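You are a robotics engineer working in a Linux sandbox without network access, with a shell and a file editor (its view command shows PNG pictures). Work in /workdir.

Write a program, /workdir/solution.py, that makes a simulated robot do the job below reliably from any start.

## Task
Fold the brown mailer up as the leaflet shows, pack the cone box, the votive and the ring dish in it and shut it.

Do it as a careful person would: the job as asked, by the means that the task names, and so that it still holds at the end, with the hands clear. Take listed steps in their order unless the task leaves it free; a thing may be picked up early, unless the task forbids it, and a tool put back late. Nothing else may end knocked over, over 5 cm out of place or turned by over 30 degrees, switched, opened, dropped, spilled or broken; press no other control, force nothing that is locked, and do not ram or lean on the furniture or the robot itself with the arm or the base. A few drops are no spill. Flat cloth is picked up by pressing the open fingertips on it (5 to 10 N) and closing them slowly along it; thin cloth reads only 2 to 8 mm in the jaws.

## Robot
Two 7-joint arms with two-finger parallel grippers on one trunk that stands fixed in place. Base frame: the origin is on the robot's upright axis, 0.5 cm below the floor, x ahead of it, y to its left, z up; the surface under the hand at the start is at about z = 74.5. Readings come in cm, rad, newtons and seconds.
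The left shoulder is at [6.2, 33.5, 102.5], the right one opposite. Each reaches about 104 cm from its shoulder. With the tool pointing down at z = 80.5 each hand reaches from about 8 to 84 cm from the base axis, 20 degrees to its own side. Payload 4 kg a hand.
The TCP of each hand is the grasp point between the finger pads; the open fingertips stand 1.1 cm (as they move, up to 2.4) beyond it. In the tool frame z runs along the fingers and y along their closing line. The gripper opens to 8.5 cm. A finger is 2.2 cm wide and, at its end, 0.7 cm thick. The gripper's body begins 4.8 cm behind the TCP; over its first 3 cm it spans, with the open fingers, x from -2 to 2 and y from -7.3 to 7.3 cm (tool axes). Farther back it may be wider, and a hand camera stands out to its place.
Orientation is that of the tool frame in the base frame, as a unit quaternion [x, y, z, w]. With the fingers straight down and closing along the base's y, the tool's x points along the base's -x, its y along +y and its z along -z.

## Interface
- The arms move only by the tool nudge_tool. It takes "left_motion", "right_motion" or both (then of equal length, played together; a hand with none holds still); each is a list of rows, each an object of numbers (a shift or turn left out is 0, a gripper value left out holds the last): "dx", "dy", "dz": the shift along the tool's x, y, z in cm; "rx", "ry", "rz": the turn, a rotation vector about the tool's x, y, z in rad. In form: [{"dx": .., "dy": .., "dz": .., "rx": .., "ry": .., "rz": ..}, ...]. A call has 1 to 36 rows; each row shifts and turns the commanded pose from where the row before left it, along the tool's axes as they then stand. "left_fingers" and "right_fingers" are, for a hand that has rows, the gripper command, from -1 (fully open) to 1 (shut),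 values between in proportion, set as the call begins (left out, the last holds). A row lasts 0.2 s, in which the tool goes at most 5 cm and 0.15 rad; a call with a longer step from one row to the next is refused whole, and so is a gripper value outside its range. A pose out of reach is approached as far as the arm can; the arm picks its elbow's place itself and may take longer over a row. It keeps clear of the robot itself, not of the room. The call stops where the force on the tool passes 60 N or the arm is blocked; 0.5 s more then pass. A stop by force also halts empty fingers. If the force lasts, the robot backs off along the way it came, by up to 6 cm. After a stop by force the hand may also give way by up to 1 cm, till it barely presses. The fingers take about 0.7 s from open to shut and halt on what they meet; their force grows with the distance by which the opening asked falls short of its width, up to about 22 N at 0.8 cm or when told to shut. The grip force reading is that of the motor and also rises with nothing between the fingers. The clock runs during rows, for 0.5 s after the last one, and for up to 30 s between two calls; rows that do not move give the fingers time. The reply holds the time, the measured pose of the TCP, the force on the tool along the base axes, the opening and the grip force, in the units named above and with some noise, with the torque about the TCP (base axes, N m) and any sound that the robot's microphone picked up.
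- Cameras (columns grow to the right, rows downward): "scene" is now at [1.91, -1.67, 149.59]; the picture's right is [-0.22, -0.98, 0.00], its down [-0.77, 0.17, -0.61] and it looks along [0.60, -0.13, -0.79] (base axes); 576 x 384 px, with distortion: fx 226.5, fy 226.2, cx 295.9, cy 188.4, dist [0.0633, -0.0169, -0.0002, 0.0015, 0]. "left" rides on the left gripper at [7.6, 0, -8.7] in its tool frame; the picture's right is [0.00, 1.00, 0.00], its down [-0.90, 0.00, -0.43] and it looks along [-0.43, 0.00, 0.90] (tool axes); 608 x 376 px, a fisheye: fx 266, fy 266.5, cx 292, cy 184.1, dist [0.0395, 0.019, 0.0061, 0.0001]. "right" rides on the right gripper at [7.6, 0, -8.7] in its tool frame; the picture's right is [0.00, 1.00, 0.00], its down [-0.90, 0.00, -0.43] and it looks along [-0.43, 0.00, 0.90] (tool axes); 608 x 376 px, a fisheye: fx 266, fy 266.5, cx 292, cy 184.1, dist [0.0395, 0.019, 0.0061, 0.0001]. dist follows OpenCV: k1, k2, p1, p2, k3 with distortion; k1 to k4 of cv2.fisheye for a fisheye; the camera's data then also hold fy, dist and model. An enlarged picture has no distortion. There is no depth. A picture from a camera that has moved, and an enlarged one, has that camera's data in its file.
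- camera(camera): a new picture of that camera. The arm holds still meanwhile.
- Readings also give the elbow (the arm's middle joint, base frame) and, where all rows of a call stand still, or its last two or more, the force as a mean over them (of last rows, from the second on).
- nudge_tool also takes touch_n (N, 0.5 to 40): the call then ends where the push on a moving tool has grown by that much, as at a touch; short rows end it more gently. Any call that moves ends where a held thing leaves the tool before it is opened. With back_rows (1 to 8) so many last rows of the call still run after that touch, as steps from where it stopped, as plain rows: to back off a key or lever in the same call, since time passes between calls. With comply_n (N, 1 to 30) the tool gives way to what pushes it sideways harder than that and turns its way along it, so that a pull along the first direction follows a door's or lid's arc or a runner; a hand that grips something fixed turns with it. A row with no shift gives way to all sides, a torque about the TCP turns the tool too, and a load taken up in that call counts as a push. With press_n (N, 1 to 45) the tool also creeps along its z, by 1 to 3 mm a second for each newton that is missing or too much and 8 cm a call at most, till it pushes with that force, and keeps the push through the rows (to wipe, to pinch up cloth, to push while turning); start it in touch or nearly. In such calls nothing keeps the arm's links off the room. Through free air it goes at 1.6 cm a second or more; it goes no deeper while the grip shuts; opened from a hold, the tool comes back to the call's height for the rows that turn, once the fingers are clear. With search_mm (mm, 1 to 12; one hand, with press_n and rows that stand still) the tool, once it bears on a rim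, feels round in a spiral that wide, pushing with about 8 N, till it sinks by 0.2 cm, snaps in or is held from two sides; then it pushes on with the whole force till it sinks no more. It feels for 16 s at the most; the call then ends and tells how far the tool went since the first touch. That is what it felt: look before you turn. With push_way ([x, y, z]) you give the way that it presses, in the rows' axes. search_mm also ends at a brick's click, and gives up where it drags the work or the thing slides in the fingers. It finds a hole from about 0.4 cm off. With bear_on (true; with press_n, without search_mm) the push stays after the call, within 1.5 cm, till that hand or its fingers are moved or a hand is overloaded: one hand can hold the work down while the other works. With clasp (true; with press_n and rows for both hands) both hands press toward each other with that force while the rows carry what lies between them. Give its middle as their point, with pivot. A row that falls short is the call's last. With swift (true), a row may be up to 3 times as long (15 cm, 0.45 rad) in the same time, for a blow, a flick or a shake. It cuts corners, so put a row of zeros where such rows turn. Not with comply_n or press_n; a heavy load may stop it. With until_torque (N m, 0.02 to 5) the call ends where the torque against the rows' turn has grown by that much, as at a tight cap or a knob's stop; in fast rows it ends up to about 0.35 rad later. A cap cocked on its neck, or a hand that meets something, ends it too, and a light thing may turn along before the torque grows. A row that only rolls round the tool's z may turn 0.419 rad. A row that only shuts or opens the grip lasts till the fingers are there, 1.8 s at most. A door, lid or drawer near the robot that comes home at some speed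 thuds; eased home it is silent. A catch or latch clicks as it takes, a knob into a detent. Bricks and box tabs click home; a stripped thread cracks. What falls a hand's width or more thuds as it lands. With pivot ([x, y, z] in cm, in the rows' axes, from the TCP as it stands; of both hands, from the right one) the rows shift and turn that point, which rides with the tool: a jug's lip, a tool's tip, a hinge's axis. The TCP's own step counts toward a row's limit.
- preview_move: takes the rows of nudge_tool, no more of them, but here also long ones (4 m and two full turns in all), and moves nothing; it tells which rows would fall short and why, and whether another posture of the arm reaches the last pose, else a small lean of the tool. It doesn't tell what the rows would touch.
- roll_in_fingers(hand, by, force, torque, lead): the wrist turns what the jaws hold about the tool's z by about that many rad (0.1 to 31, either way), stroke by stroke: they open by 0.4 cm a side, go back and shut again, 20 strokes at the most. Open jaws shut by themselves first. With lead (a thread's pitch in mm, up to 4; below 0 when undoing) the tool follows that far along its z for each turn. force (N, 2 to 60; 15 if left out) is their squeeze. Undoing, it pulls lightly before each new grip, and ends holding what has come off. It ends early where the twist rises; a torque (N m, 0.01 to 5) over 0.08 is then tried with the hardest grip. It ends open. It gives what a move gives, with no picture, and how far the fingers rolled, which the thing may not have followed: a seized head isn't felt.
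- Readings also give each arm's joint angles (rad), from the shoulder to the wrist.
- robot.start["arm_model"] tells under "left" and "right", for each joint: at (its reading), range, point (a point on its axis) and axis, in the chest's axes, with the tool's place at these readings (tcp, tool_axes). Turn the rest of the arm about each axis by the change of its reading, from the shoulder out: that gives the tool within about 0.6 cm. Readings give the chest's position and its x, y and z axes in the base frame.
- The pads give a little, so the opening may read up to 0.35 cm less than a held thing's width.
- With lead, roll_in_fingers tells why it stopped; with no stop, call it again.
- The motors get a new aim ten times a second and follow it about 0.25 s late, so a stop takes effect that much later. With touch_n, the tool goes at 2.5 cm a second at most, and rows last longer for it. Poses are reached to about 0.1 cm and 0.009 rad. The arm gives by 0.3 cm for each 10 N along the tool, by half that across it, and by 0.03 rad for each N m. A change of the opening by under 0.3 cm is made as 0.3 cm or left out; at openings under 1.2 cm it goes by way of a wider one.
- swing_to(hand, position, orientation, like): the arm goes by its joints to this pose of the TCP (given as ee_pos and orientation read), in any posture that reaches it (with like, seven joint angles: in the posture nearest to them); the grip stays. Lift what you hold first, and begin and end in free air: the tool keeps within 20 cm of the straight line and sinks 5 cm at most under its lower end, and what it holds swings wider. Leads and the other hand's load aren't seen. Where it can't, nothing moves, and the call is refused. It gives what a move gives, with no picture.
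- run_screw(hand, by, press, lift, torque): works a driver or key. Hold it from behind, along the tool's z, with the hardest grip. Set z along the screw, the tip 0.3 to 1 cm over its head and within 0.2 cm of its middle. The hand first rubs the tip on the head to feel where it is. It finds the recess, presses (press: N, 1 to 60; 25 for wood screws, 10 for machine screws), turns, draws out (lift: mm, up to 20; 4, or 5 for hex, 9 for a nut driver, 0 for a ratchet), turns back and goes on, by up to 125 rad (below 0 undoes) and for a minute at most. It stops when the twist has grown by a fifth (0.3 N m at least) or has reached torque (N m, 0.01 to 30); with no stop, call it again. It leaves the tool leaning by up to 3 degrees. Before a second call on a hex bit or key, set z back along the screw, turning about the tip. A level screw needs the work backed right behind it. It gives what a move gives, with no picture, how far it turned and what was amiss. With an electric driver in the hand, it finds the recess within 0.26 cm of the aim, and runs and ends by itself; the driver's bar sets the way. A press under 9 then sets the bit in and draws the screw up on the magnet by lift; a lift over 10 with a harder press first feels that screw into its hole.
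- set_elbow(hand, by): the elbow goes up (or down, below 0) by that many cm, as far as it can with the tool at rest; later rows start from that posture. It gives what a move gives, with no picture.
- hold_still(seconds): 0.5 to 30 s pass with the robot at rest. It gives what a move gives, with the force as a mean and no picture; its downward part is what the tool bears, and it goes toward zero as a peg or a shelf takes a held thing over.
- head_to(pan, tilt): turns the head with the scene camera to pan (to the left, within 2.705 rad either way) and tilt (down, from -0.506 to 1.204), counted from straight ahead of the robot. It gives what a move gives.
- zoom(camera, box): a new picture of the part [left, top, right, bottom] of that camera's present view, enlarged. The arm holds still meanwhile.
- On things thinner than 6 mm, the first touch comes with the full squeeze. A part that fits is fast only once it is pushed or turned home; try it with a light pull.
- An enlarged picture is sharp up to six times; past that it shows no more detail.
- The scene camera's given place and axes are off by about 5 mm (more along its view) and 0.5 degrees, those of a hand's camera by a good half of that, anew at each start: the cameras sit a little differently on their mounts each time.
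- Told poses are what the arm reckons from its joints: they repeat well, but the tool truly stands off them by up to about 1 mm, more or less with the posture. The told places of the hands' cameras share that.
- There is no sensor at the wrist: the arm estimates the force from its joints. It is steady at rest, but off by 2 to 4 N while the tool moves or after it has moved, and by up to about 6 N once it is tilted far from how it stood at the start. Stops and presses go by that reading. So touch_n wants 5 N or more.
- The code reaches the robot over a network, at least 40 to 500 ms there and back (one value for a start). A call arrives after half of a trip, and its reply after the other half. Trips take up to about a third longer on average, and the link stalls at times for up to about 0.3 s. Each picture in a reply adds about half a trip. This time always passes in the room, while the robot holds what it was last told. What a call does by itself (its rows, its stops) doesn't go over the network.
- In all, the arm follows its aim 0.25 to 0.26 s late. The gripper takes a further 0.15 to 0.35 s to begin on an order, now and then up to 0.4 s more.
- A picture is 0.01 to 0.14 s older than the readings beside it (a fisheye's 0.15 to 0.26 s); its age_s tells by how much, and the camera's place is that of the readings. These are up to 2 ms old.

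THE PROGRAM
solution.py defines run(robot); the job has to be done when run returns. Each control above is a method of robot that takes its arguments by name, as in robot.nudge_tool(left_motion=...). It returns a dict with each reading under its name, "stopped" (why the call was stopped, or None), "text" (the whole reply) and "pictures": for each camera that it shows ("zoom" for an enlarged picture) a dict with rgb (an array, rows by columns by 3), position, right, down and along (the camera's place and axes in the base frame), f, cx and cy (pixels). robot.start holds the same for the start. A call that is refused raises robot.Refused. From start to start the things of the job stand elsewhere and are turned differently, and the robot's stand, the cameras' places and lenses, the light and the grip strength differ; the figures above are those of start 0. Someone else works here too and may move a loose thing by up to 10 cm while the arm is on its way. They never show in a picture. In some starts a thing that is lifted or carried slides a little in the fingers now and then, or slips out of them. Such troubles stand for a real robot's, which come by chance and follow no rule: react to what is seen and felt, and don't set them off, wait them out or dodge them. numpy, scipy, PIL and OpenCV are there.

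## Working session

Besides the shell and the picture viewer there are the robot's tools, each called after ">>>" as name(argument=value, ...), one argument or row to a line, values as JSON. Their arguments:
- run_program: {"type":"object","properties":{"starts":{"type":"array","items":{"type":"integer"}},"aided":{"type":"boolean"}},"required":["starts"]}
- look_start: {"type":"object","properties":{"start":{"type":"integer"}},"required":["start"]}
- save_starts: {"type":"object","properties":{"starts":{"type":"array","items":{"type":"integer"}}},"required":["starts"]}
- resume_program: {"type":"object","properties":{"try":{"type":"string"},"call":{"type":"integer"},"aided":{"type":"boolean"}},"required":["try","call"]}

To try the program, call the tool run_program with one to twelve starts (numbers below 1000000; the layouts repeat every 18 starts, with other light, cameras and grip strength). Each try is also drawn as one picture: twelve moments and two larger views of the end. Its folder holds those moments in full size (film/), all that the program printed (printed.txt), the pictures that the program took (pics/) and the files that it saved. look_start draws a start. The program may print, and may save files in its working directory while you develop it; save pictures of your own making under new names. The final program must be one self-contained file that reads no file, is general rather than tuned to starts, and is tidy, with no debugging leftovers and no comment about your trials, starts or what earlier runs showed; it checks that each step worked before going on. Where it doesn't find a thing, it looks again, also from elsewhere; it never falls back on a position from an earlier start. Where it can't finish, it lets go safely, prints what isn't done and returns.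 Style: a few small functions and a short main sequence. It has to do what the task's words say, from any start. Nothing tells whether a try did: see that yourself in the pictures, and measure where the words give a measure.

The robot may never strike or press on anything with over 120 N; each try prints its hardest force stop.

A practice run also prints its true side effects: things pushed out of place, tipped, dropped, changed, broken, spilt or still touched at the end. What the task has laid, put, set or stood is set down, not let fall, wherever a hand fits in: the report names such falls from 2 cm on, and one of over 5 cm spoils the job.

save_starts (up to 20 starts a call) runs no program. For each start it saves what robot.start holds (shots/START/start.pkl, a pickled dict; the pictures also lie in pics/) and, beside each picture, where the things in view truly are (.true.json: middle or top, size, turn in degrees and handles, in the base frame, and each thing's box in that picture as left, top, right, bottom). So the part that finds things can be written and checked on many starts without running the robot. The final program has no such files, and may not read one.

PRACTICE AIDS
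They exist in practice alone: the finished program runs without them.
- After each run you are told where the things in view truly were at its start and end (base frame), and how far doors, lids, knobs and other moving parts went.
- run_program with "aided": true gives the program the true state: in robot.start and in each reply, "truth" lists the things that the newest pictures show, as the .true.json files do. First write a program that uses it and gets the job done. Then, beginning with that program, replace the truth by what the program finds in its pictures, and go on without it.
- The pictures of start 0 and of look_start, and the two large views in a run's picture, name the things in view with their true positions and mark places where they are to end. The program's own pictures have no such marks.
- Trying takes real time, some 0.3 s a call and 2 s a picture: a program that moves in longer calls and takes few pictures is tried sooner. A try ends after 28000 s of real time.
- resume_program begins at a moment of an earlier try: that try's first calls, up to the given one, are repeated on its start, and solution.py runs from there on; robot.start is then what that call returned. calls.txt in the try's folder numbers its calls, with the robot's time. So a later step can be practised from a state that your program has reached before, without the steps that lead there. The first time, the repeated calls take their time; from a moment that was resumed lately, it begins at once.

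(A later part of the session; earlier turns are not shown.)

```bash
cd /workdir; cat dev/fold.py; cat dev/main.py
```

```text
# ---------------------------------------------------------------- folding

CREASE_TIME = 5.0
LEANS = 0, -8, 8, -16, -24, -32
HINGE_Z, WALL_U, WALL_V, EAR_V, HEIGHT, EAR = 0.15, 6.15, 9.58, 9.25, 6.11, 5.55


def outward(hand, **lean):
    """Fingers closing along u, the camera on the hand's own side."""
    return tool(180 + 90 * SIDE[hand], **lean)


def park(rig, hand, ahead=0):
    """Takes a hand aside, from where its camera sees the mailer and that side of the table."""
    side = SIDE[hand]
    places = [[tips_at((ahead + u, v * side, rig.travel + 2), tool(180 - 90 * side, u, (v - 10) * side))]
              for v in (22, 17) for u in (0, -8, 8, -16)]
    rig.reach(hand, 0, *rig.roomy(hand, places, 3))


def hold_down(rig, hand):
    """Pins the flat blank to the table with both fingertips."""
    side = SIDE[hand]
    pins = [[tips_at((7.5, 1.8 * side, 1.4), turn(Z, a * side) @ outward(hand, v=25 * side), 8)] for a in (0, 15, 30)]
    rig.reach(hand, 8, *rig.roomy(hand, pins))
    if not rig.touch(hand, -1.5 * Z):
        raise Trouble("the blank was not felt")
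    rig.bear(hand, 40)


def hold_wall(rig, hand, u, v, axes, top=(0, 0, 0), spot=None):
    """Holds the mailer by an upright panel, whose top may stand off its foot, and presses it on the table."""
    way = [tips_at(point, axes, 0.3) for point in (vec(u, v, 5) + top, (u, v, 2.8), (u, v, 1.3))]
    turned = (way[2][0], rig.to_frame(spot)[1] @ axes) if spot else way[2]
    rig.reach(hand, 3.5, *way, turned)
    rig.move(hand, way[1])
    rig.grip(hand, 1.3)
    rig.move(hand, way[2])
    rig.touch(hand, -1.5 * Z)
    rig.pinch(hand)
    rig.bear(hand, 30)


def let_go(rig, hand, gap=None):
    if rig.holder and rig.holder[0] == hand:
        rig.ride(None)
    rig.move(hand, rig.pose(hand))
    if gap:
        rig.grip(hand, gap)
    rig.rise(hand)


def on_flap(hinge, out, degrees, radius):
    """A point on the back of a flap that is raised by this angle."""
    a = np.radians(degrees)
    return hinge + radius * (np.cos(a) * out + np.sin(a) * Z) + HINGE_Z * (np.sin(a) * out - np.cos(a) * Z)


def pry(rig, hand, hinge, out, length, newtons, then):
    """Lifts a flat flap by its edge with the side of the shut fingers, so that it stays partly up."""
    def finger(degrees, off, up=0.0):
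        return tips_at(on_flap(hinge, out, degrees, length) + off * out + up * Z, then[0][1], 0, -out)

    rig.reach(hand, 0, finger(0, 0.9, 0.7), *then[::4])
    idle = rig.force(hand)
    rig.touch(hand, -1.3 * Z)
    table, bite = np.clip(rig.tip(hand)[2], -0.2, 0.2), 0.15
    rig.move(hand, finger(0, 0.7, table + 0.06), finger(0, -bite, table + 0.06), step=0.15)
    length = (rig.tip(hand, -out) - hinge) @ out
    rig.move(hand, finger(0, 0.15, table + 0.06), finger(0, 0.1, table - 0.12), finger(0, -bite, table - 0.08), step=0.1)
    for _ in range(8):
        missing = newtons - (rig.force(hand) - idle) @ out
        log('  edge %.2f z %.2f bite %.2f missing %.1f' % ((rig.tip(hand, -out) - hinge) @ out - length, rig.tip(hand)[2] - table, bite, missing))
        if missing < 1.5:
            break
        bite += min(0.5, missing / 20)
        rig.move(hand, finger(0, -bite, table - 0.05), step=0.1)
    rig.move(hand, *[finger(a, -bite - 0.35 * min(1, a / 15), table) for a in 52 * np.linspace(0.1, 1, 20) ** 2])
    rig.wait(1.5)
    rig.move(hand, finger(42, 1.3), finger(20, 1.2))


def behind(hinge, out, length, axes, degrees):
    """The shut fingers pushing on the back of a flap that is raised by this angle."""
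    if degrees < 90:
        point = on_flap(hinge, out, degrees, length - 0.25) - np.interp(degrees, [50, 90], [1.5, 1.0]) * Z
    else:
        point = on_flap(hinge, out, degrees, length - 1.2)
    return tips_at(point, axes, 0, -out)


def crease(rig, hand, way, out):
    """Follows a flap round, holds it there till the crease has set, and lets it back."""
    rig.move(hand, shifted(way[0], 1.4 * out), *way)
    rig.wait(CREASE_TIME)
    back = way[:len(way) // 3:-2]
    rig.move(hand, *back, shifted(back[-1], 1.5 * out))
    rig.rise(hand)


def fold_front_wall(rig, hand):
    side = SIDE[hand]
    way = [behind(vec(-WALL_U, 6.5 * side, HINGE_Z), -X, HEIGHT, tool(180, v=10 * side), a) for a in range(20, 143, 4)]
    pry(rig, hand, vec(-WALL_U, 2.1 * side, HINGE_Z), -X, HEIGHT, 18, way)
    crease(rig, hand, way, -X)


def fold_front_ear(rig, hand):
    """Sweeps an ear of the standing front wall round into the box, creases it and sets the wall up again."""
    side = SIDE[hand]

    def finger(degrees):
        a = np.radians(degrees)
        axes = tool(90 + 90 * side, -15 * np.cos(a), 15 * side * max(0, np.sin(a)))
        return tips_at((-6.5 + 4.7 * np.sin(a), side * (EAR_V + 4.7 * np.cos(a)), 2), axes)

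    way = [finger(a) for a in range(-60, 136, 5)]
    rig.reach(hand, 0, *way[::3])
    rig.move(hand, *way)
    rig.wait(CREASE_TIME)
    rig.move(hand, *way[:20:-2])
    rig.reach(hand, 0, tips_at((-9.5, 6 * side, 5), tool(180), 0, X))
    rig.shift(hand, 3.2 * X)
    rig.shift(hand, -2.5 * X, step=0.15)
    rig.rise(hand)


def fold_back_ear(rig, hand):
    out = SIDE[hand] * Y
    hinge = vec(8.8, 0, HINGE_Z) + EAR_V * out
    way = rig.roomy(hand, [[behind(hinge, out, EAR, outward(hand, u=lean), a) for a in range(20, 157, 4)] for lean in LEANS])
    pry(rig, hand, hinge, out, EAR, 6, way)
    crease(rig, hand, way, out)


def crease_side(rig, hand):
    """Pries a side's inner wall off the table and creases the outer wall, which then stands half up."""
    out, axes = SIDE[hand] * Y, tool(270)
    hinge = vec(-1.0, 0, HINGE_Z) + WALL_V * out
    way = [behind(hinge, out, np.interp(a, [70, 100], [12.57, 11.7]), axes, a) for a in range(10, 103, 4)]
    pry(rig, hand, hinge + 6.3 * out, out, 6.27, 10, way)
    crease(rig, hand, way, out)


def raise_back_wall(rig, hand):
    """Takes the back wall by the corner of its ear and stands it up."""
    def grasp(degrees, lean):
        point = vec(WALL_U, SIDE[hand] * EAR_V, HINGE_Z) + turn(Y, -degrees) @ vec(3.8, 0, 5.0)
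        axes = tool(0, u=lean + 15 - degrees / 4.5)
        return tips_at(point + 0.6 * axes[:, 2], axes)

    way = rig.roomy(hand, [[grasp(a, lean) for a in range(0, 89, 2)] for lean in LEANS])
    rig.reach(hand, 3, *way[::11])
    rig.pinch(hand)
    rig.move(hand, *way)
    rig.touch(hand, vec(-0.8, 0, -1.2), 8)
    rig.shift(hand, vec(0.4, 0, 0.5))
    rig.travel = 27


def roll_side(rig, hand):
    """Stands a side up, rolls its inner wall over the ears and presses it down with the palm; tells whether it clicked."""
    side = SIDE[hand]

    def finger(v, z, gap=0.0, lean=15):
        return tips_at((np.interp(lean, [15, 36], [-2, 2.5]), side * v, z), tool(180, u=-lean), gap, side * Y)

    over = (17, 8.3), (11, 8.0), (8, 7.8), (6.2, 7.4), (5.7, 6.5), (5.7, 5.5)
    shut, spread = [finger(v, z) for v, z in ((21, 6.5), *over, (5.7, 4.3))], [finger(v, z, 5.8) for v, z in over]
    closing = (5.4, 5.2, 4.8, 15), (5.4, 3.6, 4.1, 15), (6.4, 2.6, 3.2, 20), (7.4, 2.2, 2.2, 36), (8.2, 1.8, 1.4, 36)
    back, pinch, away = (finger(5.7, 13), finger(17, 13), spread[0]), finger(8.55, 1.5, 1.4, 36), finger(7.7, 8, 3)
    rig.reach(hand, 0, *shut, *back, *spread, finger(*closing[1]), pinch, away)
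    rig.move(hand, *shut, step=0.7)
    rig.wait(CREASE_TIME)
    rig.move(hand, *back)
    rig.grip(hand, 5.8)
    rig.move(hand, *spread, step=0.7)
    for v, z, gap, lean in closing:
        rig.move(hand, finger(v, z, gap, lean), step=0.7)
        rig.grip(hand, gap)
        if rig.gap(hand) > gap + 1.2:
            return False
    rig.move(hand, pinch, step=0.3)
    rig.grip(hand, 0.65)
    heard = ""
    for _ in range(14):
        rig.shift(hand, -0.3 * Z, step=0.2)
        heard += rig.state["text"]
        if rig.force(hand)[2] > (42 if "click" in heard else 50):
            break
    rig.grip(hand, 0)
    rig.wait(3)
    rig.move(hand, rig.pose(hand))
    rig.grip(hand, 3)
    rig.move(hand, away)
    return "click" in heard


LID_HINGE, LID = vec(6.2, 0, 6.26), 12.1
FLAP_HINGE = vec(6.45, 0, 18.15)


def fold_flap(rig, hand):
    """Turns the tuck flap over by its side edge, then squeezes it against the lid."""
    def grasp(degrees, v=5.9):
        R = turn(Y, -degrees)
        return tips_at(FLAP_HINGE + R @ vec(0, v, 3.8), R @ tool(270, v=80))

    rig.reach(hand, 4, tips_at((6, 14, 27), outward(hand, v=30)), grasp(0, 12), grasp(0), grasp(60), grasp(120), grasp(70, 12))
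    rig.move(hand, grasp(0, 12), grasp(0))
    rig.pinch(hand)
    rig.move(hand, *[grasp(a) for a in range(5, 121, 5)])
    rig.wait(3)
    rig.move(hand, *[grasp(a) for a in range(110, 69, -10)])
    rig.grip(hand, 3)
    rig.move(hand, grasp(70, 12), tips_at((4, 12, 27), outward(hand, v=25)))

    def finger(ahead, up, gap):
        return tips_at(FLAP_HINGE + (-ahead, 3, up), outward(hand, v=25), gap, X)

    rig.reach(hand, 6, finger(4.2, 3, 6), finger(0, -4, 0))
    for ahead, up, gap in ((4.2, -2.2, 6), (3.8, -2.6, 4.5), (3, -3.6, 4.5), (2.2, -3.8, 3), (1.8, -4, 2.6)):
        rig.move(hand, finger(ahead, up, gap), step=0.7)
        rig.grip(hand, gap)
    rig.wait(CREASE_TIME)
    rig.move(hand, finger(3.5, -4, 6), finger(4.2, -2, 6), finger(4.2, 2, 6), step=0.5, **{hand + "_fingers": -0.4})
    rig.travel = 21.5


def fold_wing(rig, hand):
    """Sweeps a wing of the standing lid round until it lies against the lid."""
    side = SIDE[hand]

    def finger(degrees):
        u, v = np.interp(degrees, [60, 110, 175], [9, -5, -30]), np.interp(degrees, [60, 140], [14, 26])
        point = vec(6.3, 8.5 * side, 8.6) + turn(Z, side * degrees) @ vec(1.25, 2.6 * side, 0)
        return tips_at(point, tool(180 + side * min(degrees, 115), u, side * v))

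    way = [finger(a) for a in range(-30, 176, 5)]
    rig.reach(hand, 0, tips_at((10, 11 * side, 19), tool(180 - 30 * side, -5, 14 * side)), *way[::5], way[19])
    rig.move(hand, *way)
    rig.wait(CREASE_TIME)
    rig.move(hand, *way[:18:-2])
    rig.rise(hand)


def shut_lid(rig, hand):
    """Tips the lid forward by its ridge, then presses it down with one finger while the other steers the flap in."""
    axes = outward(hand, v=8 * SIDE[hand])

    def straddle(degrees, gap):
        return tips_at(LID_HINGE + turn(Y, -degrees) @ vec(HINGE_Z, 0, 5.5), axes, gap, -X)

    ridge = [tips_at(LID_HINGE + turn(Y, -a) @ vec(0.1, 0, 11.2), axes, 1.6) for a in range(0, 61, 2)]
    rig.reach(hand, 1.6, shifted(ridge[0], 2 * Z), straddle(30, 7), straddle(90, 8.5))
    rig.move(hand, *ridge, step=0.5)
    rig.wait(CREASE_TIME)
    rig.grip(hand, 7)
    rig.move(hand, shifted(straddle(32, 7), 2 * Z))
    for degrees, gap in ((32, 7), (40, 7), (50, 6.5), (60, 6.5), (66, 6.5), (72, 6.5), (75, 7.2), (78, 7.9), (81, 8.5), (90, 8.5)):
        rig.move(hand, straddle(degrees, gap), step=0.4)
        rig.grip(hand, gap)
    for _ in range(10):
        if rig.force(hand)[2] < 32:
            rig.shift(hand, -0.4 * Z, step=0.2)
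    rig.wait(CREASE_TIME)
    let_go(rig, hand)


# ---------------------------------------------------------------- the job

SPOTS = (-3, -17), (-3, 17), (10, -22), (10, 22), (-13, 0)
WORK_SPOT, WORK_PLAY = vec(53, -4, 5), vec(2, 5, 5)
LID_ROOM = np.array([(0, 4, 10), (0, -4, 10), (7, 7, 8), (7, -7, 8)])
SIDES_ROOM = np.array([*LID_ROOM, (3, 12, 5), (-3, 12, 5), (-1, -21, 5.5)])


def find(rig, eyes, shape, views):
    """The pose of a thing in the base frame; where the views lack it, the hands go and look from elsewhere."""
    for ahead in (0, 14, -12, None):
        pose, score = search(views, shape, rig.origin)
        log('  search', shape.name, pose[0], '%.2f' % score)
        if score > 0.55:
            return eyes.fit(views, shape, pose)[0]
        if ahead is None:
            raise Trouble(f"the {shape.name} was not found")
        for hand in SIDE:
            park(rig, hand, ahead)
        views = eyes.look()


def survey(rig, eyes):
    """Finds the wall and the blank, feels how high it lies and sets the cameras right by its outline."""
    rig.travel, rig.wall = 20, find_wall(eyes.first, rig.origin[2])
    for hand in SIDE:
        rig.unwind(hand)
    rig.place(find(rig, eyes, BLANK, eyes.first))
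    views, heights = [], []
    for hand in SIDE:
        park(rig, hand)
    for hand in SIDE:
        high, low = (tips_at((2, 4 * SIDE[hand], z), outward(hand, v=15 * SIDE[hand])) for z in (16, 4.5))
        rig.reach(hand, 0, high, low)
        views += eyes.look(hand)
        rig.move(hand, low)
        if not rig.touch(hand, -8 * Z):
            raise Trouble("the table was not felt")
        heights.append(rig.tip(hand)[2] - 0.62)
        park(rig, hand)
    rig.origin[2] += min(heights)
    views += eyes.look()
    rig.place(eyes.fit(views, BLANK, find(rig, eyes, BLANK, views[-3:]), mounts=True)[0])
    rig.travel, rig.wall = 11, find_wall(eyes.first + views, rig.origin[2])
    return eyes.first + views


def work_spot(rig, views, circles):
    """The pose nearest to where both arms work best that keeps off the wall and has these circles (u, v, radius) free."""
    points = grid(0.5, rig.origin[2])

    def cells(places):
        return (places - points[0, 0]).T[:2] / 0.5

    def cost(spot):
        pose = spot * (1, 1, 0), turn(Z, spot[2])
        room = ndimage.map_coordinates(clearance, cells(placed(circles[:, :2], pose)), order=1) - circles[:, 2]
        room = np.r_[room, placed([(0, -24)], pose) @ rig.wall[0] - rig.wall[1] - 9]
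        return np.sum(((spot - WORK_SPOT) / WORK_PLAY) ** 2) + 3 * np.sum(np.minimum(0, room) ** 2)

    blank = cells(placed(1.06 * BLANK.outline, (rig.origin, rig.axes)))
    free = cv2.fillPoly(np.uint8(bare(views, points)), [np.int32(blank[::-1].T.round())], 1)
    clearance = 0.5 * ndimage.distance_transform_edt(ndimage.median_filter(free, 5))
    x, y, yaw = min(np.mgrid[40:66, -30:30, -20:40:5].reshape(3, -1).T, key=cost)
    return vec(x, y, rig.origin[2]), turn(Z, yaw)


def draw(rig, hand, spot):
    """Draws the held mailer over the table to a spot; tells whether that was needed."""
    shift, R = rig.to_frame(spot)
    log('  slide by', shift, heading(R[:, 0]))
    needed = np.linalg.norm(shift) > 2 or abs(heading(R[:, 0])) > 6
    if needed:
        rig.move(hand, carried((shift, R), rig.to_frame(rig.aim[hand])), step=0.7)
        rig.bear(hand, 30)
    return needed


def draw_by_ear(rig, eyes, spot):
    """The mailer may swing about the held ear's crease on its way, so it is looked for on that arc."""
    for _ in range(3):
        if not draw(rig, "left", spot):
            return
        park(rig, "right")
        pivot = vec(WALL_U, EAR_V, 0)
        guesses = [rig.to_base((pivot - turn(Z, a) @ pivot, turn(Z, a))) for a in (0, 6, -6, 12, -12, -18)]
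        rig.place(eyes.best_fit(eyes.look("right", "scene"), RIGHT_SIDE, guesses))


def fold(rig, eyes, step, hand, spot, camera=None):
    """Does a fold until no card shows at a spot where the panel was before."""
    for _ in range(3):
        step(rig, hand)
        points = vec(1, SIDE[hand], 1) * spot + np.outer(np.linspace(-0.6, 0.6, 5), Y)
        card = eyes.look(camera or hand)[0].shows(rig.origin + points @ rig.axes.T, CARD).mean()
        log('  check %s %.2f' % (step.__name__, card))
        if card < 0.6:
            return
    raise Trouble(f"{step.__name__} did not work on the {hand}")


def pin(rig, eyes, hand):
    """Pins the blank down, and once more if it turns out to lie elsewhere."""
    for _ in range(3):
        hold_down(rig, hand)
        before, views = rig.origin, eyes.look()
        rig.place(eyes.best_fit(views, BLANK, [(before, rig.axes), search(views, BLANK, before, 12)[0]]))
        log('  pin', rig.origin - before)
        if np.linalg.norm(rig.origin - before) < 1.5:
            return
        let_go(rig, hand)
    raise Trouble("the blank could not be pinned down")


def fold_flat(rig, eyes):
    """The folds that are made on the flat blank."""
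    pin(rig, eyes, "right")
    fold(rig, eyes, fold_front_wall, "left", (-11, 3, 0))
    rig.place(eyes.fit(eyes.look(), BLANK, (rig.origin, rig.axes))[0])
    fold(rig, eyes, fold_front_ear, "left", (-6.9, 13, 2.5))
    fold(rig, eyes, fold_back_ear, "left", (9, 13, 0))
    fold(rig, eyes, crease_side, "left", (0, 21, 0))
    park(rig, "left")
    let_go(rig, "right")
    park(rig, "right")
    pin(rig, eyes, "left")
    fold(rig, eyes, fold_back_ear, "right", (9, 13, 0))
    let_go(rig, "left")


def lock_side(rig, hand):
    if not any(roll_side(rig, hand) for _ in range(3)):
        raise Trouble(f"the {hand} side's tabs did not click home")


def fold_sides(rig, eyes, spot):
    hold_wall(rig, "left", -WALL_U, 3, outward("left", v=15), -X)
    raise_back_wall(rig, "right")
    let_go(rig, "left", 3.5)
    hold_wall(rig, "left", 2.2, 8.7, turn(Z, 8) @ tool(0, u=-12), spot=spot)
    let_go(rig, "right", 3)
    park(rig, "right")
    draw_by_ear(rig, eyes, spot)
    fold(rig, eyes, fold_front_ear, "right", (-6.9, 13, 2.5))
    fold(rig, eyes, crease_side, "right", (0, 21, 0))
    lock_side(rig, "right")
    hold_wall(rig, "right", -2.2, -EAR_V, tool(180, u=-14))
    let_go(rig, "left", 3)
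    lock_side(rig, "left")
    let_go(rig, "right", 3)


def measure(rig, eyes, *hands):
    """Parks these hands and takes the box's pose anew."""
    for hand in hands:
        park(rig, hand)
    views = eyes.look()
    pose, count = eyes.fit(views, BOX, (rig.origin, rig.axes))
    log('  box', rig.to_frame(pose)[0], heading(rig.to_frame(pose)[1][:, 0]), count)
    if count > 40:
        rig.place(pose)
    return views


def fold_lid(rig, eyes, spot):
    for hand in SIDE:
        holder = OTHER[hand]
        hold_wall(rig, holder, -WALL_U, 5.3 * SIDE[holder], outward(holder, v=14 * SIDE[holder]), spot=spot)
        if hand == "left":
            draw(rig, holder, spot)
            fold(rig, eyes, fold_flap, hand, (6.45, 0, 21), "scene")
        fold(rig, eyes, fold_wing, hand, (6.3, 12.3, 13), "scene")
        let_go(rig, holder, 3)
        measure(rig, eyes, *SIDE)


def fetch(rig, eyes, views, good, pose):
    """One go at bringing a thing into the box, or nearer to it; gives the hand that went."""
    spots = [spot for spot in SPOTS if bare(views, placed(regular(12, 4) + spot, (rig.origin, rig.axes))).all()]
    for plan in plans(good, pose[0], heading(pose[1][:, 0]), spots):
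        if rig.route(plan.hand, plan.path[3:0:-1] + plan.path)[1] > 0.3:
            pick(rig, eyes, good.shape, plan)
            put(rig, plan)
            return plan.hand
    raise Trouble(f"the {good.shape.name} is out of reach")


def pack(rig, eyes):
    """Puts the goods into the box, looking anew after each go."""
    views = measure(rig, eyes, *SIDE)
    for good in GOODS:
        for _ in range(8):
            log('  inside', good.shape.name, '%.2f' % search(views, good.shape, rig.origin, 8)[1])
            if search(views, good.shape, rig.origin, 8)[1] > 0.2:
                break
            pose = rig.to_frame(find(rig, eyes, good.shape, views))
            views = measure(rig, eyes, fetch(rig, eyes, views, good, pose))
        else:
            raise Trouble(f"the {good.shape.name} is not in the box")


def job(rig, eyes):
    views = survey(rig, eyes)
    sides_spot, lid_spot = (work_spot(rig, views, circles) for circles in (SIDES_ROOM, LID_ROOM))
    log('spot', *[(spot[0], round(heading(spot[1][:, 0]))) for spot in (sides_spot, lid_spot)])
    fold_flat(rig, eyes)
    fold_sides(rig, eyes, sides_spot)
    pack(rig, eyes)
    fold_lid(rig, eyes, lid_spot)
    shut_lid(rig, "right")
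```

```bash
cd /workdir; cat dev/see.py dev/pack.py; cat dev/spy.py dev/t7.py; cat dev/b dev/k dev/l dev/s dev/m.py dev/ed.py
```

```text
# ---------------------------------------------------------------- seeing

CAMERAS = "left", "right", "scene"
CARD, TEAL, PURPLE, YELLOW = (0.35, -0.15), (-0.35, 0.12), (0.29, 0.36), (0.38, -0.54)


def mirrored(*half):
    return np.array([(u, -v) for u, v in half] + list(half[::-1]))


def regular(corners, radius):
    angles = np.arange(corners) * 2 * np.pi / corners
    return radius * np.c_[np.cos(angles), np.sin(angles)]


Shape = namedtuple("Shape", "name outline height tint symmetry")
BLANK = Shape("flat mailer", mirrored(
    (-12.3, 1), (-12.3, 9.2), (-12, 12.4), (-10.6, 14.85), (-6.4, 14.85), (-6.4, 15.7), (-5.97, 15.7), (-5.68, 22.2),
    (5.68, 22.2), (5.97, 15.7), (6.4, 15.7), (6.4, 14.85), (10.6, 14.85), (12, 12.4), (12.35, 8.5), (13.2, 10.3),
    (14.8, 11.9), (17.6, 13.6), (21.75, 13.6), (23.65, 8.5), (24.3, 7.95), (28.6, 7.95), (29.8, 6.8)), 0.3, CARD, 360)
RIGHT_SIDE = Shape("right side", BLANK.outline[4:12], 0.3, CARD, 360)
BOX = Shape("mailer", mirrored((-6.35, 9.73), (6.35, 9.73)), 6.4, CARD, 180)
CONE_BOX = Shape("cone box", mirrored((-2, 3.5), (2, 3.5)), 2.0, TEAL, 180)
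VOTIVE = Shape("votive", regular(24, 2.7), 2.2, PURPLE, 30)
RING_DISH = Shape("ring dish", regular(6, 3.1), 1.8, YELLOW, 60)


class View:
    """A picture as tints (log red and blue over green, less the table's), and its camera with a corrected mount."""

    def __init__(self, camera, picture, mount):
        self.camera, self.picture, self.mount = camera, picture, mount
        logs = np.log(cv2.GaussianBlur(np.float32(picture["rgb"]), (0, 0), 0.9) + 4)
        tints = logs[..., [0, 2]] - logs[..., [1]]
        green = tints[(tints[..., 0] < -0.04) & (tints[..., 1] < 0)]
        self.tints = tints - np.median(green if len(green) else tints[0], 0)

    def place(self):
        axes = np.array([self.picture[key] for key in ("right", "down", "along")]).T
        return self.picture["position"] + axes @ self.mount[:3], axes @ Rotation.from_rotvec(self.mount[3:]).as_matrix()

    def pixels(self, points):
        lens, (position, axes) = self.picture, self.place()
        seen = (points - position) @ axes
        flat = seen[..., :2] / np.maximum(seen[..., 2:], 1e-3)
        radius, k = np.linalg.norm(flat, axis=-1, keepdims=True) + 1e-9, np.r_[lens.get("dist", ()), np.zeros(4)]
        if lens.get("model") == "fisheye":
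            flat = flat * np.arctan(radius) / radius * np.polyval([*k[3::-1], 1], np.arctan(radius) ** 2)
        else:
            flat = flat * np.polyval([*k[1::-1], 1], np.minimum(radius, 1.6) ** 2)
        return flat * (lens["f"], lens.get("fy", lens["f"])) + (lens["cx"], lens["cy"])

    def shows(self, points, tint):
        """Per point: near 1 where the picture has this tint, near -1 where it shows the table, else 0."""
        where = np.moveaxis(self.pixels(points), -1, 0)[::-1]
        red, blue = (ndimage.map_coordinates(self.tints[..., i], where, order=1, cval=9) for i in (0, 1))
        size = np.hypot(*tint)
        along, off = (red * tint[0] + blue * tint[1]) / size, (red * tint[1] - blue * tint[0]) / size
        return np.clip(4 * along / size - 2, -1, 1) * ((np.abs(off) < 0.11) & (along > -0.14) & (along < 2.5 * size))


def placed(outline, pose):
    return pose[0] + np.c_[outline, np.zeros(len(outline))] @ pose[1].T


def grid(cell, z):
    """Points all over the area that the arms reach."""
    x, y = np.mgrid[5:115:cell, -80:80:cell]
    return np.dstack([x, y, 0 * x + z])


def search(views, shape, middle, radius=100.0):
    """The rough pose of a thing on the table round a point, and how well it matches there."""
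    cell, lettering = (1.0, 1) if shape is BLANK else (0.45, 5)
    points = grid(cell, middle[2])
    top = sum(ndimage.grey_closing(view.shows(points + 0.7 * shape.height * Z, shape.tint), lettering) for view in views)
    half, found = int(np.linalg.norm(shape.outline, axis=1).max() / cell) + 6, []
    for yaw in range(-shape.symmetry // 2, shape.symmetry // 2, 3):
        corners = placed(shape.outline / cell, (half, turn(Z, yaw)))[:, 1::-1]
        inside = cv2.fillPoly(np.zeros((2 * half + 1,) * 2, np.float32), [np.int32(corners.round())], 1)
        around = cv2.dilate(inside, np.ones((11, 11))) - cv2.dilate(inside, np.ones((3, 3)))
        within, without = (cv2.filter2D(np.float32(top.clip(-1, 1)), -1, mask / mask.sum()) for mask in (inside, around))
        match = within * (1 - without) / 2 * (np.linalg.norm(points - middle, axis=2) < radius)
        found.append((match.max(), match.argmax(), yaw))
    score, index, yaw = max(found)
    return (points.reshape(-1, 3)[index], turn(Z, yaw)), score


def edges(view, shape, pose, span):
    """Points of a thing's outline that the view shows against the table, the way that they are off, and how far."""
    corners = placed(shape.outline, pose)
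    sides = [(a, b - a, int(np.linalg.norm(b - a) / 0.4)) for a, b in zip(corners, np.roll(corners, -1, 0))]
    points = np.array([a + (i + 0.5) / count * side for a, side, count in sides for i in range(count)])
    along = np.array([side / np.linalg.norm(side) for _, side, count in sides for _ in range(count)])
    out, eye = np.cross(along, Z), view.place()[0]
    points[np.sum((points - eye) * out, 1) > 0, 2] += shape.height
    steps = np.arange(-span - 0.5, span + 0.5, 0.04)
    profiles = view.shows(points[:, None] + steps[:, None] * out[:, None], shape.tint)
    contrast = ndimage.correlate1d(profiles, np.sign(np.arange(12, -13, -1)) / 24, mode="constant")
    normals = np.cross(points - eye, along)
    normals /= np.linalg.norm(normals, axis=1, keepdims=True)
    clear = contrast.max(1) > 0.6
    return points[clear], normals[clear], (steps[contrast.argmax(1)] * np.sum(normals * out, 1))[clear]


class Eyes:
    """The three cameras."""

    def __init__(self, robot):
        self.robot, self.mounts = robot, np.zeros((3, 6))
        self.first = [self.view(camera, robot.start["pictures"][camera]) for camera in CAMERAS]

    def view(self, camera, picture):
        return View(camera, picture, self.mounts[CAMERAS.index(camera)])

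    def look(self, *cameras):
        return [self.view(camera, self.robot.camera(camera=camera)["pictures"][camera]) for camera in cameras or CAMERAS]

    def fit(self, views, shape, pose, mounts=False):
        """Refines a pose by the outline, on request also the cameras' mounts; counts the points that agree."""
        doubt = np.r_[10, 10, 1, mounts * np.kron([1, 1, 2], [0.25] * 3 + [0.004] * 3)]
        for span in (2, 1.2, 0.6, 0.6):
            lines, offs = [], []
            for view in views:
                (points, normals, off), (eye, axes) = edges(view, shape, pose, span), view.place()
                by_mount = np.kron(np.array(CAMERAS) == view.camera, np.c_[normals @ axes, np.cross(points - eye, normals) @ axes])
                lines += [np.c_[normals[:, :2], np.cross(points - pose[0], normals)[:, 2], -by_mount] * doubt]
                offs += [off]
            lines, offs, step = np.vstack(lines), np.concatenate(offs), np.zeros(len(doubt))
            for scale in np.geomspace(span, 0.12, 6):
                weighted = lines.T / (1 + ((offs - lines @ step) / scale) ** 2)
                step = np.linalg.solve(weighted @ lines + 0.3 * np.eye(len(doubt)), weighted @ offs)
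            change = step * doubt
            pose = pose[0] + vec(*change[:2], 0), turn(Z, np.degrees(change[2])) @ pose[1]
            self.mounts += change[3:].reshape(3, 6)
        return pose, np.sum(np.abs(offs - lines @ step) < 0.15)

    def best_fit(self, views, shape, guesses):
        return max((self.fit(views, shape, guess) for guess in guesses), key=lambda fit: fit[1])[0]


def bare(views, points):
    """Per point: whether any view shows the bare table there."""
    return np.min([view.shows(points, CARD) for view in views], 0) < -0.9


def find_wall(views, table):
    """The room's wall as normal and offset: it runs along the table's right edge."""
    points = grid(0.5, table)
    green, found = points[ndimage.binary_opening(bare(views, points), iterations=6)], []
    for yaw in range(-45, 46):
        distance = green @ turn(Z, yaw)[:, 1]
        found.append((np.sum(np.exp((distance.min() - distance) / 1.5)), yaw, distance.min()))
    _, yaw, offset = max(found)
    return turn(Z, yaw)[:, 1], offset - 1


# ---------------------------------------------------------------- packing

Good = namedtuple("Good", "shape slot rim leans gap")
GOODS = (Good(RING_DISH, (3.0, -4.3), 2.4, (35, 26, 44), 2.2), Good(VOTIVE, (3.3, 4.4), -2.25, (35, 26, 44), 2.4),
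         Good(CONE_BOX, (-3.0, 0), 0, (13,), 8.5))
Plan = namedtuple("Plan", "hand pose grasp gap path")
MAILER_BLOCKS = ((-6.4, -9.8, 0), (6.5, 9.8, 6.5)), ((5.5, -13.6, 8), (7, 13.6, 24))
LANE, CARRY = 22.0, 8.5


def clears_mailer(path):
    balls = np.array([p + Arm.HAND[:, :3] @ R.T for p, R in in_steps([path], 2.0)[0]])
    return all((np.linalg.norm(balls - np.clip(balls, *block), axis=2) > Arm.HAND[:, 3]).all() for block in MAILER_BLOCKS)


def ways_in(good, lane, spots):
    """Grasps, openings and the way on from beside the box: into the thing's slot, or else to a handier spot on the table."""
    (u, v), gap, last = good.slot, good.gap, good.leans[0]
    v += good.rim
    steps = (-2.5, lane, CARRY, 13), (-2.5, v, CARRY, 13), ((2 * u - 2.5) / 3, v, 1.4, last), (u, v, 0.9, last)
    way = [tips_at((u, v, z + 1.1), tool(180, u=-lean), gap) for u, v, z, lean in steps]
    for lean in good.leans:
        yield tips_at((0, good.rim, 1.1), tool(180, u=-lean), gap), gap, way
    for lean, spin, (u, v) in product((10, -15, 30, 50), (0, 90, -90), spots):
        grasp = tips_at((0, 0, 1.1), turn(Z, spin) @ tool(180, u=-lean), 5.5)
        yield grasp, 8.5, [shifted(grasp, point) for point in ((u, lane, CARRY), (u, v, CARRY), (u, v, 0.9))]


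def plans(good, point, yaw, spots):
    """Ways to fetch a thing round the lid, the plainest first."""
    yaws = sorted((yaw + np.arange(0, 360, good.shape.symmetry) + 180) % 360 - 180, key=abs)
    hands = sorted(SIDE, key=lambda hand: -point[1] * SIDE[hand])
    for both_sides in zip(*[ways_in(good, SIDE[hand] * LANE, spots) for hand in hands]):
        for (grasp, gap, way), hand, a in product(both_sides, hands, yaws):
            pose = point, turn(Z, a)
            low = carried(pose, grasp)
            path = [low, shifted(low, CARRY * Z), shifted(low, vec(0, way[0][0][1] - low[0][1], CARRY)), *way]
            if abs(a) < 135 and clears_mailer(path[:4 if len(way) > 3 else 6]):
                yield Plan(hand, pose, grasp, gap, path)


def pick(rig, eyes, shape, plan):
    """Goes over a thing, looks at it closely and takes it unless it has moved off."""
    hand, path = plan.hand, plan.path
    rig.reach(hand, plan.gap, *path[3:0:-1], *path)
    rig.move(hand, path[2], path[1])
    pose, count = eyes.fit(eyes.look(hand), shape, rig.to_base(plan.pose))
    point, R = rig.to_frame(pose)
    log('  close look', point, heading(R[:, 0]), count, 'planned', plan.pose[0], heading(plan.pose[1][:, 0]))
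    if count > 15 and np.linalg.norm(point - plan.pose[0]) < 1.5:
        grasp = carried((point, plan.pose[1] if shape is VOTIVE else R), plan.grasp)
        rig.move(hand, shifted(grasp, 2.4 * Z))
        rig.touch(hand, -2.4 * Z, step=0.3)
    rig.grip(hand, 0)


def put(rig, plan):
    """Carries what the hand holds along its way and sets it down; an empty hand stops short."""
    hand, path = plan.hand, plan.path
    for part in (path[1:4], path[4:5], path[5:]):
        rig.move(hand, *part, step=1.5)
        if rig.gap(hand) < 0.15:
            return
    rig.touch(hand, -1.4 * Z)
    rig.grip(hand, min(8.5, rig.gap(hand) + 1.2))
    rig.shift(hand, -3 * path[-1][1][:, 2], step=1)
    rig.move(hand, path[4])
ARM_MODEL={'left': {'at': [0.35064, 0.42167, -0.35605, 1.3467, 0.14504, 1.39871, 2.43945], 'range': [[-3.05433, 3.05433], [-2.19911, 2.19911], [-3.05433, 3.05433], [0.03491, 2.53073], [-3.05433, 3.05433], [-2.04204, 2.04204], [-3.05433, 3.05433]], 'point': [[6.0, 33.0, -12.84], [6.18, 33.5, 0.0], [14.49, 31.15, 19.2], [22.18, 27.7, 38.48], [37.45, 13.93, 35.0], [45.41, 7.17, 33.19], [45.39, 7.15, 16.44]], 'axis': [[0.0, 0.0, -1.0], [0.3435, 0.9391, 0.0], [0.3844, -0.1406, 0.9124], [0.6207, 0.771, -0.1427], [0.7517, -0.6369, -0.1712], [0.6464, 0.763, -0.0003], [-0.0003, -0.0002, -1.0]], 'slides': [False, False, False, False, False, False, False], 'tcp': [45.39, 7.15, 2.24], 'tool_axes': [[-1.0, 0.0007, 0.0003], [0.0007, 1.0, -0.0002], [-0.0003, -0.0002, -1.0]]}, 'right': {'at': [0.63862, 0.41801, 1.27444, 1.50325, -0.39811, 1.51599, -2.50961], 'range': [[-3.05433, 3.05433], [-2.19911, 2.19911], [-3.05433, 3.05433], [0.03491, 2.53073], [-3.05433, 3.05433], [-2.04204, 2.04204], [-3.05433, 3.05433]], 'point': [[6.0, -33.0, -12.84], [6.32, -33.43, 0.0], [13.56, -28.85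, 19.23], [20.75, -23.28, 38.2], [37.86, -35.12, 36.77], [46.39, -41.37, 36.17], [46.37, -41.35, 19.43]], 'axis': [[0.0, 0.0, 1.0], [-0.5961, 0.8029, 0.0], [-0.326, -0.242, -0.9139], [0.5277, 0.7555, -0.3883], [-0.8046, 0.5911, 0.0567], [0.592, 0.8059, -0.0013], [0.0023, 0.0, 1.0]], 'slides': [False, False, False, False, False, False, False], 'tcp': [46.33, -41.35, 5.22], 'tool_axes': [[-1.0, 0.0016, 0.0023], [0.0016, 1.0, 0.0], [-0.0023, 0.0, -1.0]]}}
import sys, time, traceback, json
np.set_printoptions(precision=2, suppress=True, linewidth=200)
LOG = open('log.txt', 'w'); JL = open('joints.txt', 'w')
def log(*a): print(*a, file=LOG, flush=True)
def f1(v, n=1): return ','.join(f'{x:.{n}f}'.replace('-0.0','0.0') if n==1 else f'{x:.{n}f}' for x in v)
class Spy:
    def __init__(s, robot, n=0):
        s._r = robot; s.start = dict(robot.start); s.start.setdefault('arm_model', ARM_MODEL); s.Refused = robot.Refused; s.n = n; s.rig = None
        s.T = {t['name']: t for t in s.start.get('truth') or []}; s.shown = {}; s.scene = s.start['pictures'].get('scene')
        if 'left_ee_pos' not in s.start: s.start.update(s.hold_still(seconds=0.5))
    def __getattr__(s, name):
        def call(**k):
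            fr = [f for f in traceback.extract_stack() if f.name not in ('call','move','move_both','touch','shift','grip','bear','wait','swing','rise','reach','<lambda>')][-1]
            try: r = getattr(s._r, name)(**k)
            except s.Refused as e:
                log('REFUSED', name, fr.name, str(e)[:300]); raise
            s.n += 1
            now = {t['name']: t for t in r.get('truth') or []}; s.T.update(now)
            if 'left_ee_pos' in r and s.rig:
                g = s.rig; old = g.state; g.state = r
                hs = [h for h in SIDE if h + '_motion' in k or k.get('hand') == h] or list(SIDE)
                A = {''.join(w[0] for w in n[13:].split()): round(t['now']) for n, t in sorted(now.items()) if 'now' in t}
                m = now.get('brown mailer')
                if m: A['M'] = f1(np.round(g.axes.T @ (np.array(m['centre']) - g.origin) * 4) / 4) + f"y{round(m['yaw'] + 90 - np.degrees(np.arctan2(g.axes[1,0], g.axes[0,0])))}t{m['tilt']}"
                ch = {a: b for a, b in A.items() if s.shown.get(a, 0) != b}; s.shown.update(A)
                tag = {'nudge_tool': 'T' if 'touch_n' in k else 'P' if 'press_n' in k else 'G' if any(h + '_fingers' in k for h in SIDE) else '', 'swing_to': 'S', 'hold_still': 'W'}.get(name, name)
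                log(f"{s.n} {fr.name} {tag}", *[f"{h[0]}[{f1(g.tip(h))}]w{g.gap(h):.2f}/{r[h+'_grasp_force']:.0f} F[{f1(g.force(h),0)}]" for h in hs], *[f'{a}={b}' for a, b in ch.items()])
                print(s.n, fr.name, tag, *[f"{h[0]} {f1(r[h+'_joint angles'],2)} e {f1(r[h+'_elbow'],0)}" for h in SIDE], file=JL, flush=True)
                g.state = old
                extra = [l for l in r['text'].split('\n') if not l.startswith(('time_s', 'left_', 'right_', 'chest', 'head', 'left joints', 'right joints', 'truth', 'stops so far', 'hardest press')) and 'changed by as much' not in l and 'mean' not in l]
                if extra: log('   !', ' | '.join(extra)[:220])
            return r
        return call
def true_frame(g):
    T = g.robot.T; m = T['brown mailer']; c = np.array(m['centre'], float); a = m['yaw'] + 90
    g.origin = vec(c[0], c[1], T['votive']['foot_top_z'][0] if not g.origin[2] else g.origin[2]); g.axes = turn(Z, a)
def begin(robot, n=0):
    spy = Spy(robot, n); g = Rig(spy); spy.rig = g
    if spy.T: true_frame(g)
    return g
def shot(g, at=(0, 0, 3), half=20):
    s = g.robot
    if s.scene is None: s.scene = s.camera(camera='scene')['pictures']['scene']
    c = s.scene; d = g.origin + g.axes @ np.array(at, float) - c['position']; zc = d @ c['along']
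    x, y, w = c['cx'] + c['f'] * (d @ c['right']) / zc, c['cy'] + c['f'] * (d @ c['down']) / zc, c['f'] * half / zc
    s.zoom(camera='scene', box=[int(x - w), int(y - w / 1.5), int(x + w), int(y + w / 1.5)])
def run(robot):
    g = begin(robot, N0)
    try: trial(g)
    except Exception: log(traceback.format_exc()[-700:])
_survey = survey
def survey(rig, eyes):
    true = rig.origin.copy(), rig.axes.copy(); true[0][2] = rig.robot.T['votive']['foot_top_z'][0] if 'votive' in rig.robot.T else 0
    v = _survey(rig, eyes)
    log('   survey off', rig.to_frame(true)[0], heading(rig.to_frame(true)[1][:, 0]), 'origin', rig.origin, 'wall', rig.wall)
    log('   mounts', (eyes.mounts * [1,1,1,57,57,57]).round(2).tolist())
    return v
def trial(g):
    job(g, Eyes(g.robot))
#!/bin/bash
# b trial [first call number]
cd /workdir; { cat dev/core.py dev/see.py dev/fold.py dev/pack.py dev/main.py dev/spy.py dev/$1.py 2>/dev/null; echo; echo "N0=${2:-0}"; } > solution.py; python3 -m py_compile solution.py
#!/bin/bash
/workdir/dev/l "$@" | grep -E '=|^ |Trouble|REF|Error|runs/' | grep -v -E '^ +(File|~|\^|try:|raise)' | cut -c1-210
#!/bin/bash
# l [run[_start]]
if [ -z "$1" ]; then n=$(ls /workdir/runs | cut -d_ -f1 | sort -n | tail -1); else n=$(printf %03d $((10#$1))); fi
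for d in /workdir/runs/${n}_start${2:-*}; do echo $d; cat $d/log.txt; done
#!/bin/bash
# short summary of a run
/workdir/dev/l "$@" | grep -E 'runs/|survey off|  pin|  check|slide by|inside|heard|Trouble:|Error|REFUSED|  box|spot|search' | sed 's/.*runs\//\n/; s/fold_//; s/check //; s/  */ /g; s/\[ /[/g; s/ 0\. *\]/]/; s/origin.*//; s/array//g; s/! heard://; s/-1\.00/ok/' | tr '\n' ';' | sed 's/;;/\n/g'; echo
#!/usr/bin/env python3
"""montage: m.py [run] [first:last] [cols] [scale]"""
import sys,glob,os
from PIL import Image,ImageDraw
a=sys.argv[1:]+['']*4
runs=sorted(glob.glob('/workdir/runs/*'),key=lambda s:int(os.path.basename(s).split('_')[0]))
d=runs[-1] if a[0] in ('','-') else [r for r in runs if int(os.path.basename(r).split('_')[0])==int(a[0])][0]
fs=[f for f in sorted(glob.glob(d+'/pics/*.png')) if not os.path.basename(f).startswith('000_')]
if a[1] not in ('','-'):
    if ':' in a[1]: fs=eval('fs[%s]'%a[1])
    else: fs=[fs[int(k)] for k in a[1].split(',')]
cols=int(a[2] or min(3,len(fs))); sc=float(a[3] or 1)
w,h=int(592*sc),int(384*sc)
W=Image.new('RGB',(w*cols,h*((len(fs)+cols-1)//cols)))
for k,f in enumerate(fs):
    im=Image.open(f).convert('RGB'); im=im.resize((int(im.width*sc),int(im.height*sc)),Image.LANCZOS)
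    ImageDraw.Draw(im).text((3,3),os.path.basename(f)[:-4],fill=(255,255,0)); W.paste(im,(w*(k%cols),h*(k//cols)))
W.save('/workdir/tmp/a.png'); print(d,len(fs))
def sub(f,a,b,n=1):
    f='/workdir/dev/'+f+'.py'; s=open(f).read(); assert a in s,(f,a); open(f,'w').write(s.replace(a,b) if n==0 else s.replace(a,b,n))
def fn(f,name,new):
    """replace a top-level function"""
    import re
    f='/workdir/dev/'+f+'.py'; s=open(f).read(); m=re.search(r'^def %s\(.*?(?=^\S|\Z)'%name,s,re.S|re.M); assert m,name
    tail='\n\n\n' if m.end()<len(s) else '\n'
    open(f,'w').write(s[:m.start()]+(new.strip('\n')+tail if new.strip() else '')+s[m.end():])
def meth(f,name,new):
    import re
    f='/workdir/dev/'+f+'.py'; s=open(f).read(); m=re.search(r'^    def %s\(.*?(?=\n+    def |\n+\S|\n*\Z)'%name,s,re.S|re.M); assert m,name
    open(f,'w').write(s[:m.start()]+new.strip('\n')+s[m.end():])
```

```bash
cd /workdir; dev/l 71 1 | cut -c1-260 | head -40; ls runs/071_start1 runs/071_start10 runs/071_start10/film
```

```text
/workdir/runs/071_start1
  search flat mailer [ 35.  -19.   74.5] 0.69
1 park G l[-8.1,13.8,30.8]w0.00/29 F[-0,-0,-0] M=0.5,1.0,-0.8y0t0
   room 13.8 1 [ 0.48  0.66 -0.2   1.14 -0.09  1.36  1.61]
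2 park S l[0.0,22.0,22.0]w0.00/29 F[-0,-1,0]
3 park  l[0.0,22.1,22.0]w0.00/29 F[1,-2,-0]
4 park G r[20.5,-19.5,25.8]w0.00/31 F[0,-0,-0]
   room 3.2 3 [ 0.22 -0.78 -0.57  2.39 -0.15  1.26  0.26]
5 park S r[8.0,-18.3,24.6]w0.00/30 F[-1,1,-0]
6 park S r[-4.2,-17.6,23.3]w0.00/31 F[-0,1,-1]
REFUSED swing_to park it found no way there; nothing moved
(hand=hand, position=position.tolist(), like=joints.tolist(),
              ~~~~~~~~~~~~~~~~~~~^^^^^^^^^^^^^^^^^^^^^^^^^^^^^^^^^^^^^^^^^^^^^^^^^^^^^^^^^^^^^
                                  orientation=Rotation.from_matrix(axes).as_quat().tolist()))
                                  ^^^^^^^^^^^^^^^^^^^^^^^^^^^^^^^^^^^^^^^^^^^^^^^^^^^^^^^^^^
  File "solution.py", line 1013, in call
    try: r = getattr(s._r, name)(**k)
             ~~~~~~~~~~~~~~~~~~~^^^^^
           ~~~~~~~~~~~~^^
Refused: it found no way there; nothing moved

runs/071_start1:
calls.txt
film
film.png
joints.txt
log.txt
pics
printed.txt
solution.py

runs/071_start10:
calls.txt
film
film.png
joints.txt
log.txt
pics
printed.txt
solution.py

runs/071_start10/film:
00_0s.png
01_22s.png
02_53s.png
03_78s.png
04_105s.png
05_130s.png
06_155s.png
07_187s.png
08_223s.png
09_264s.png
10_309s.png
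11_355s.png
```

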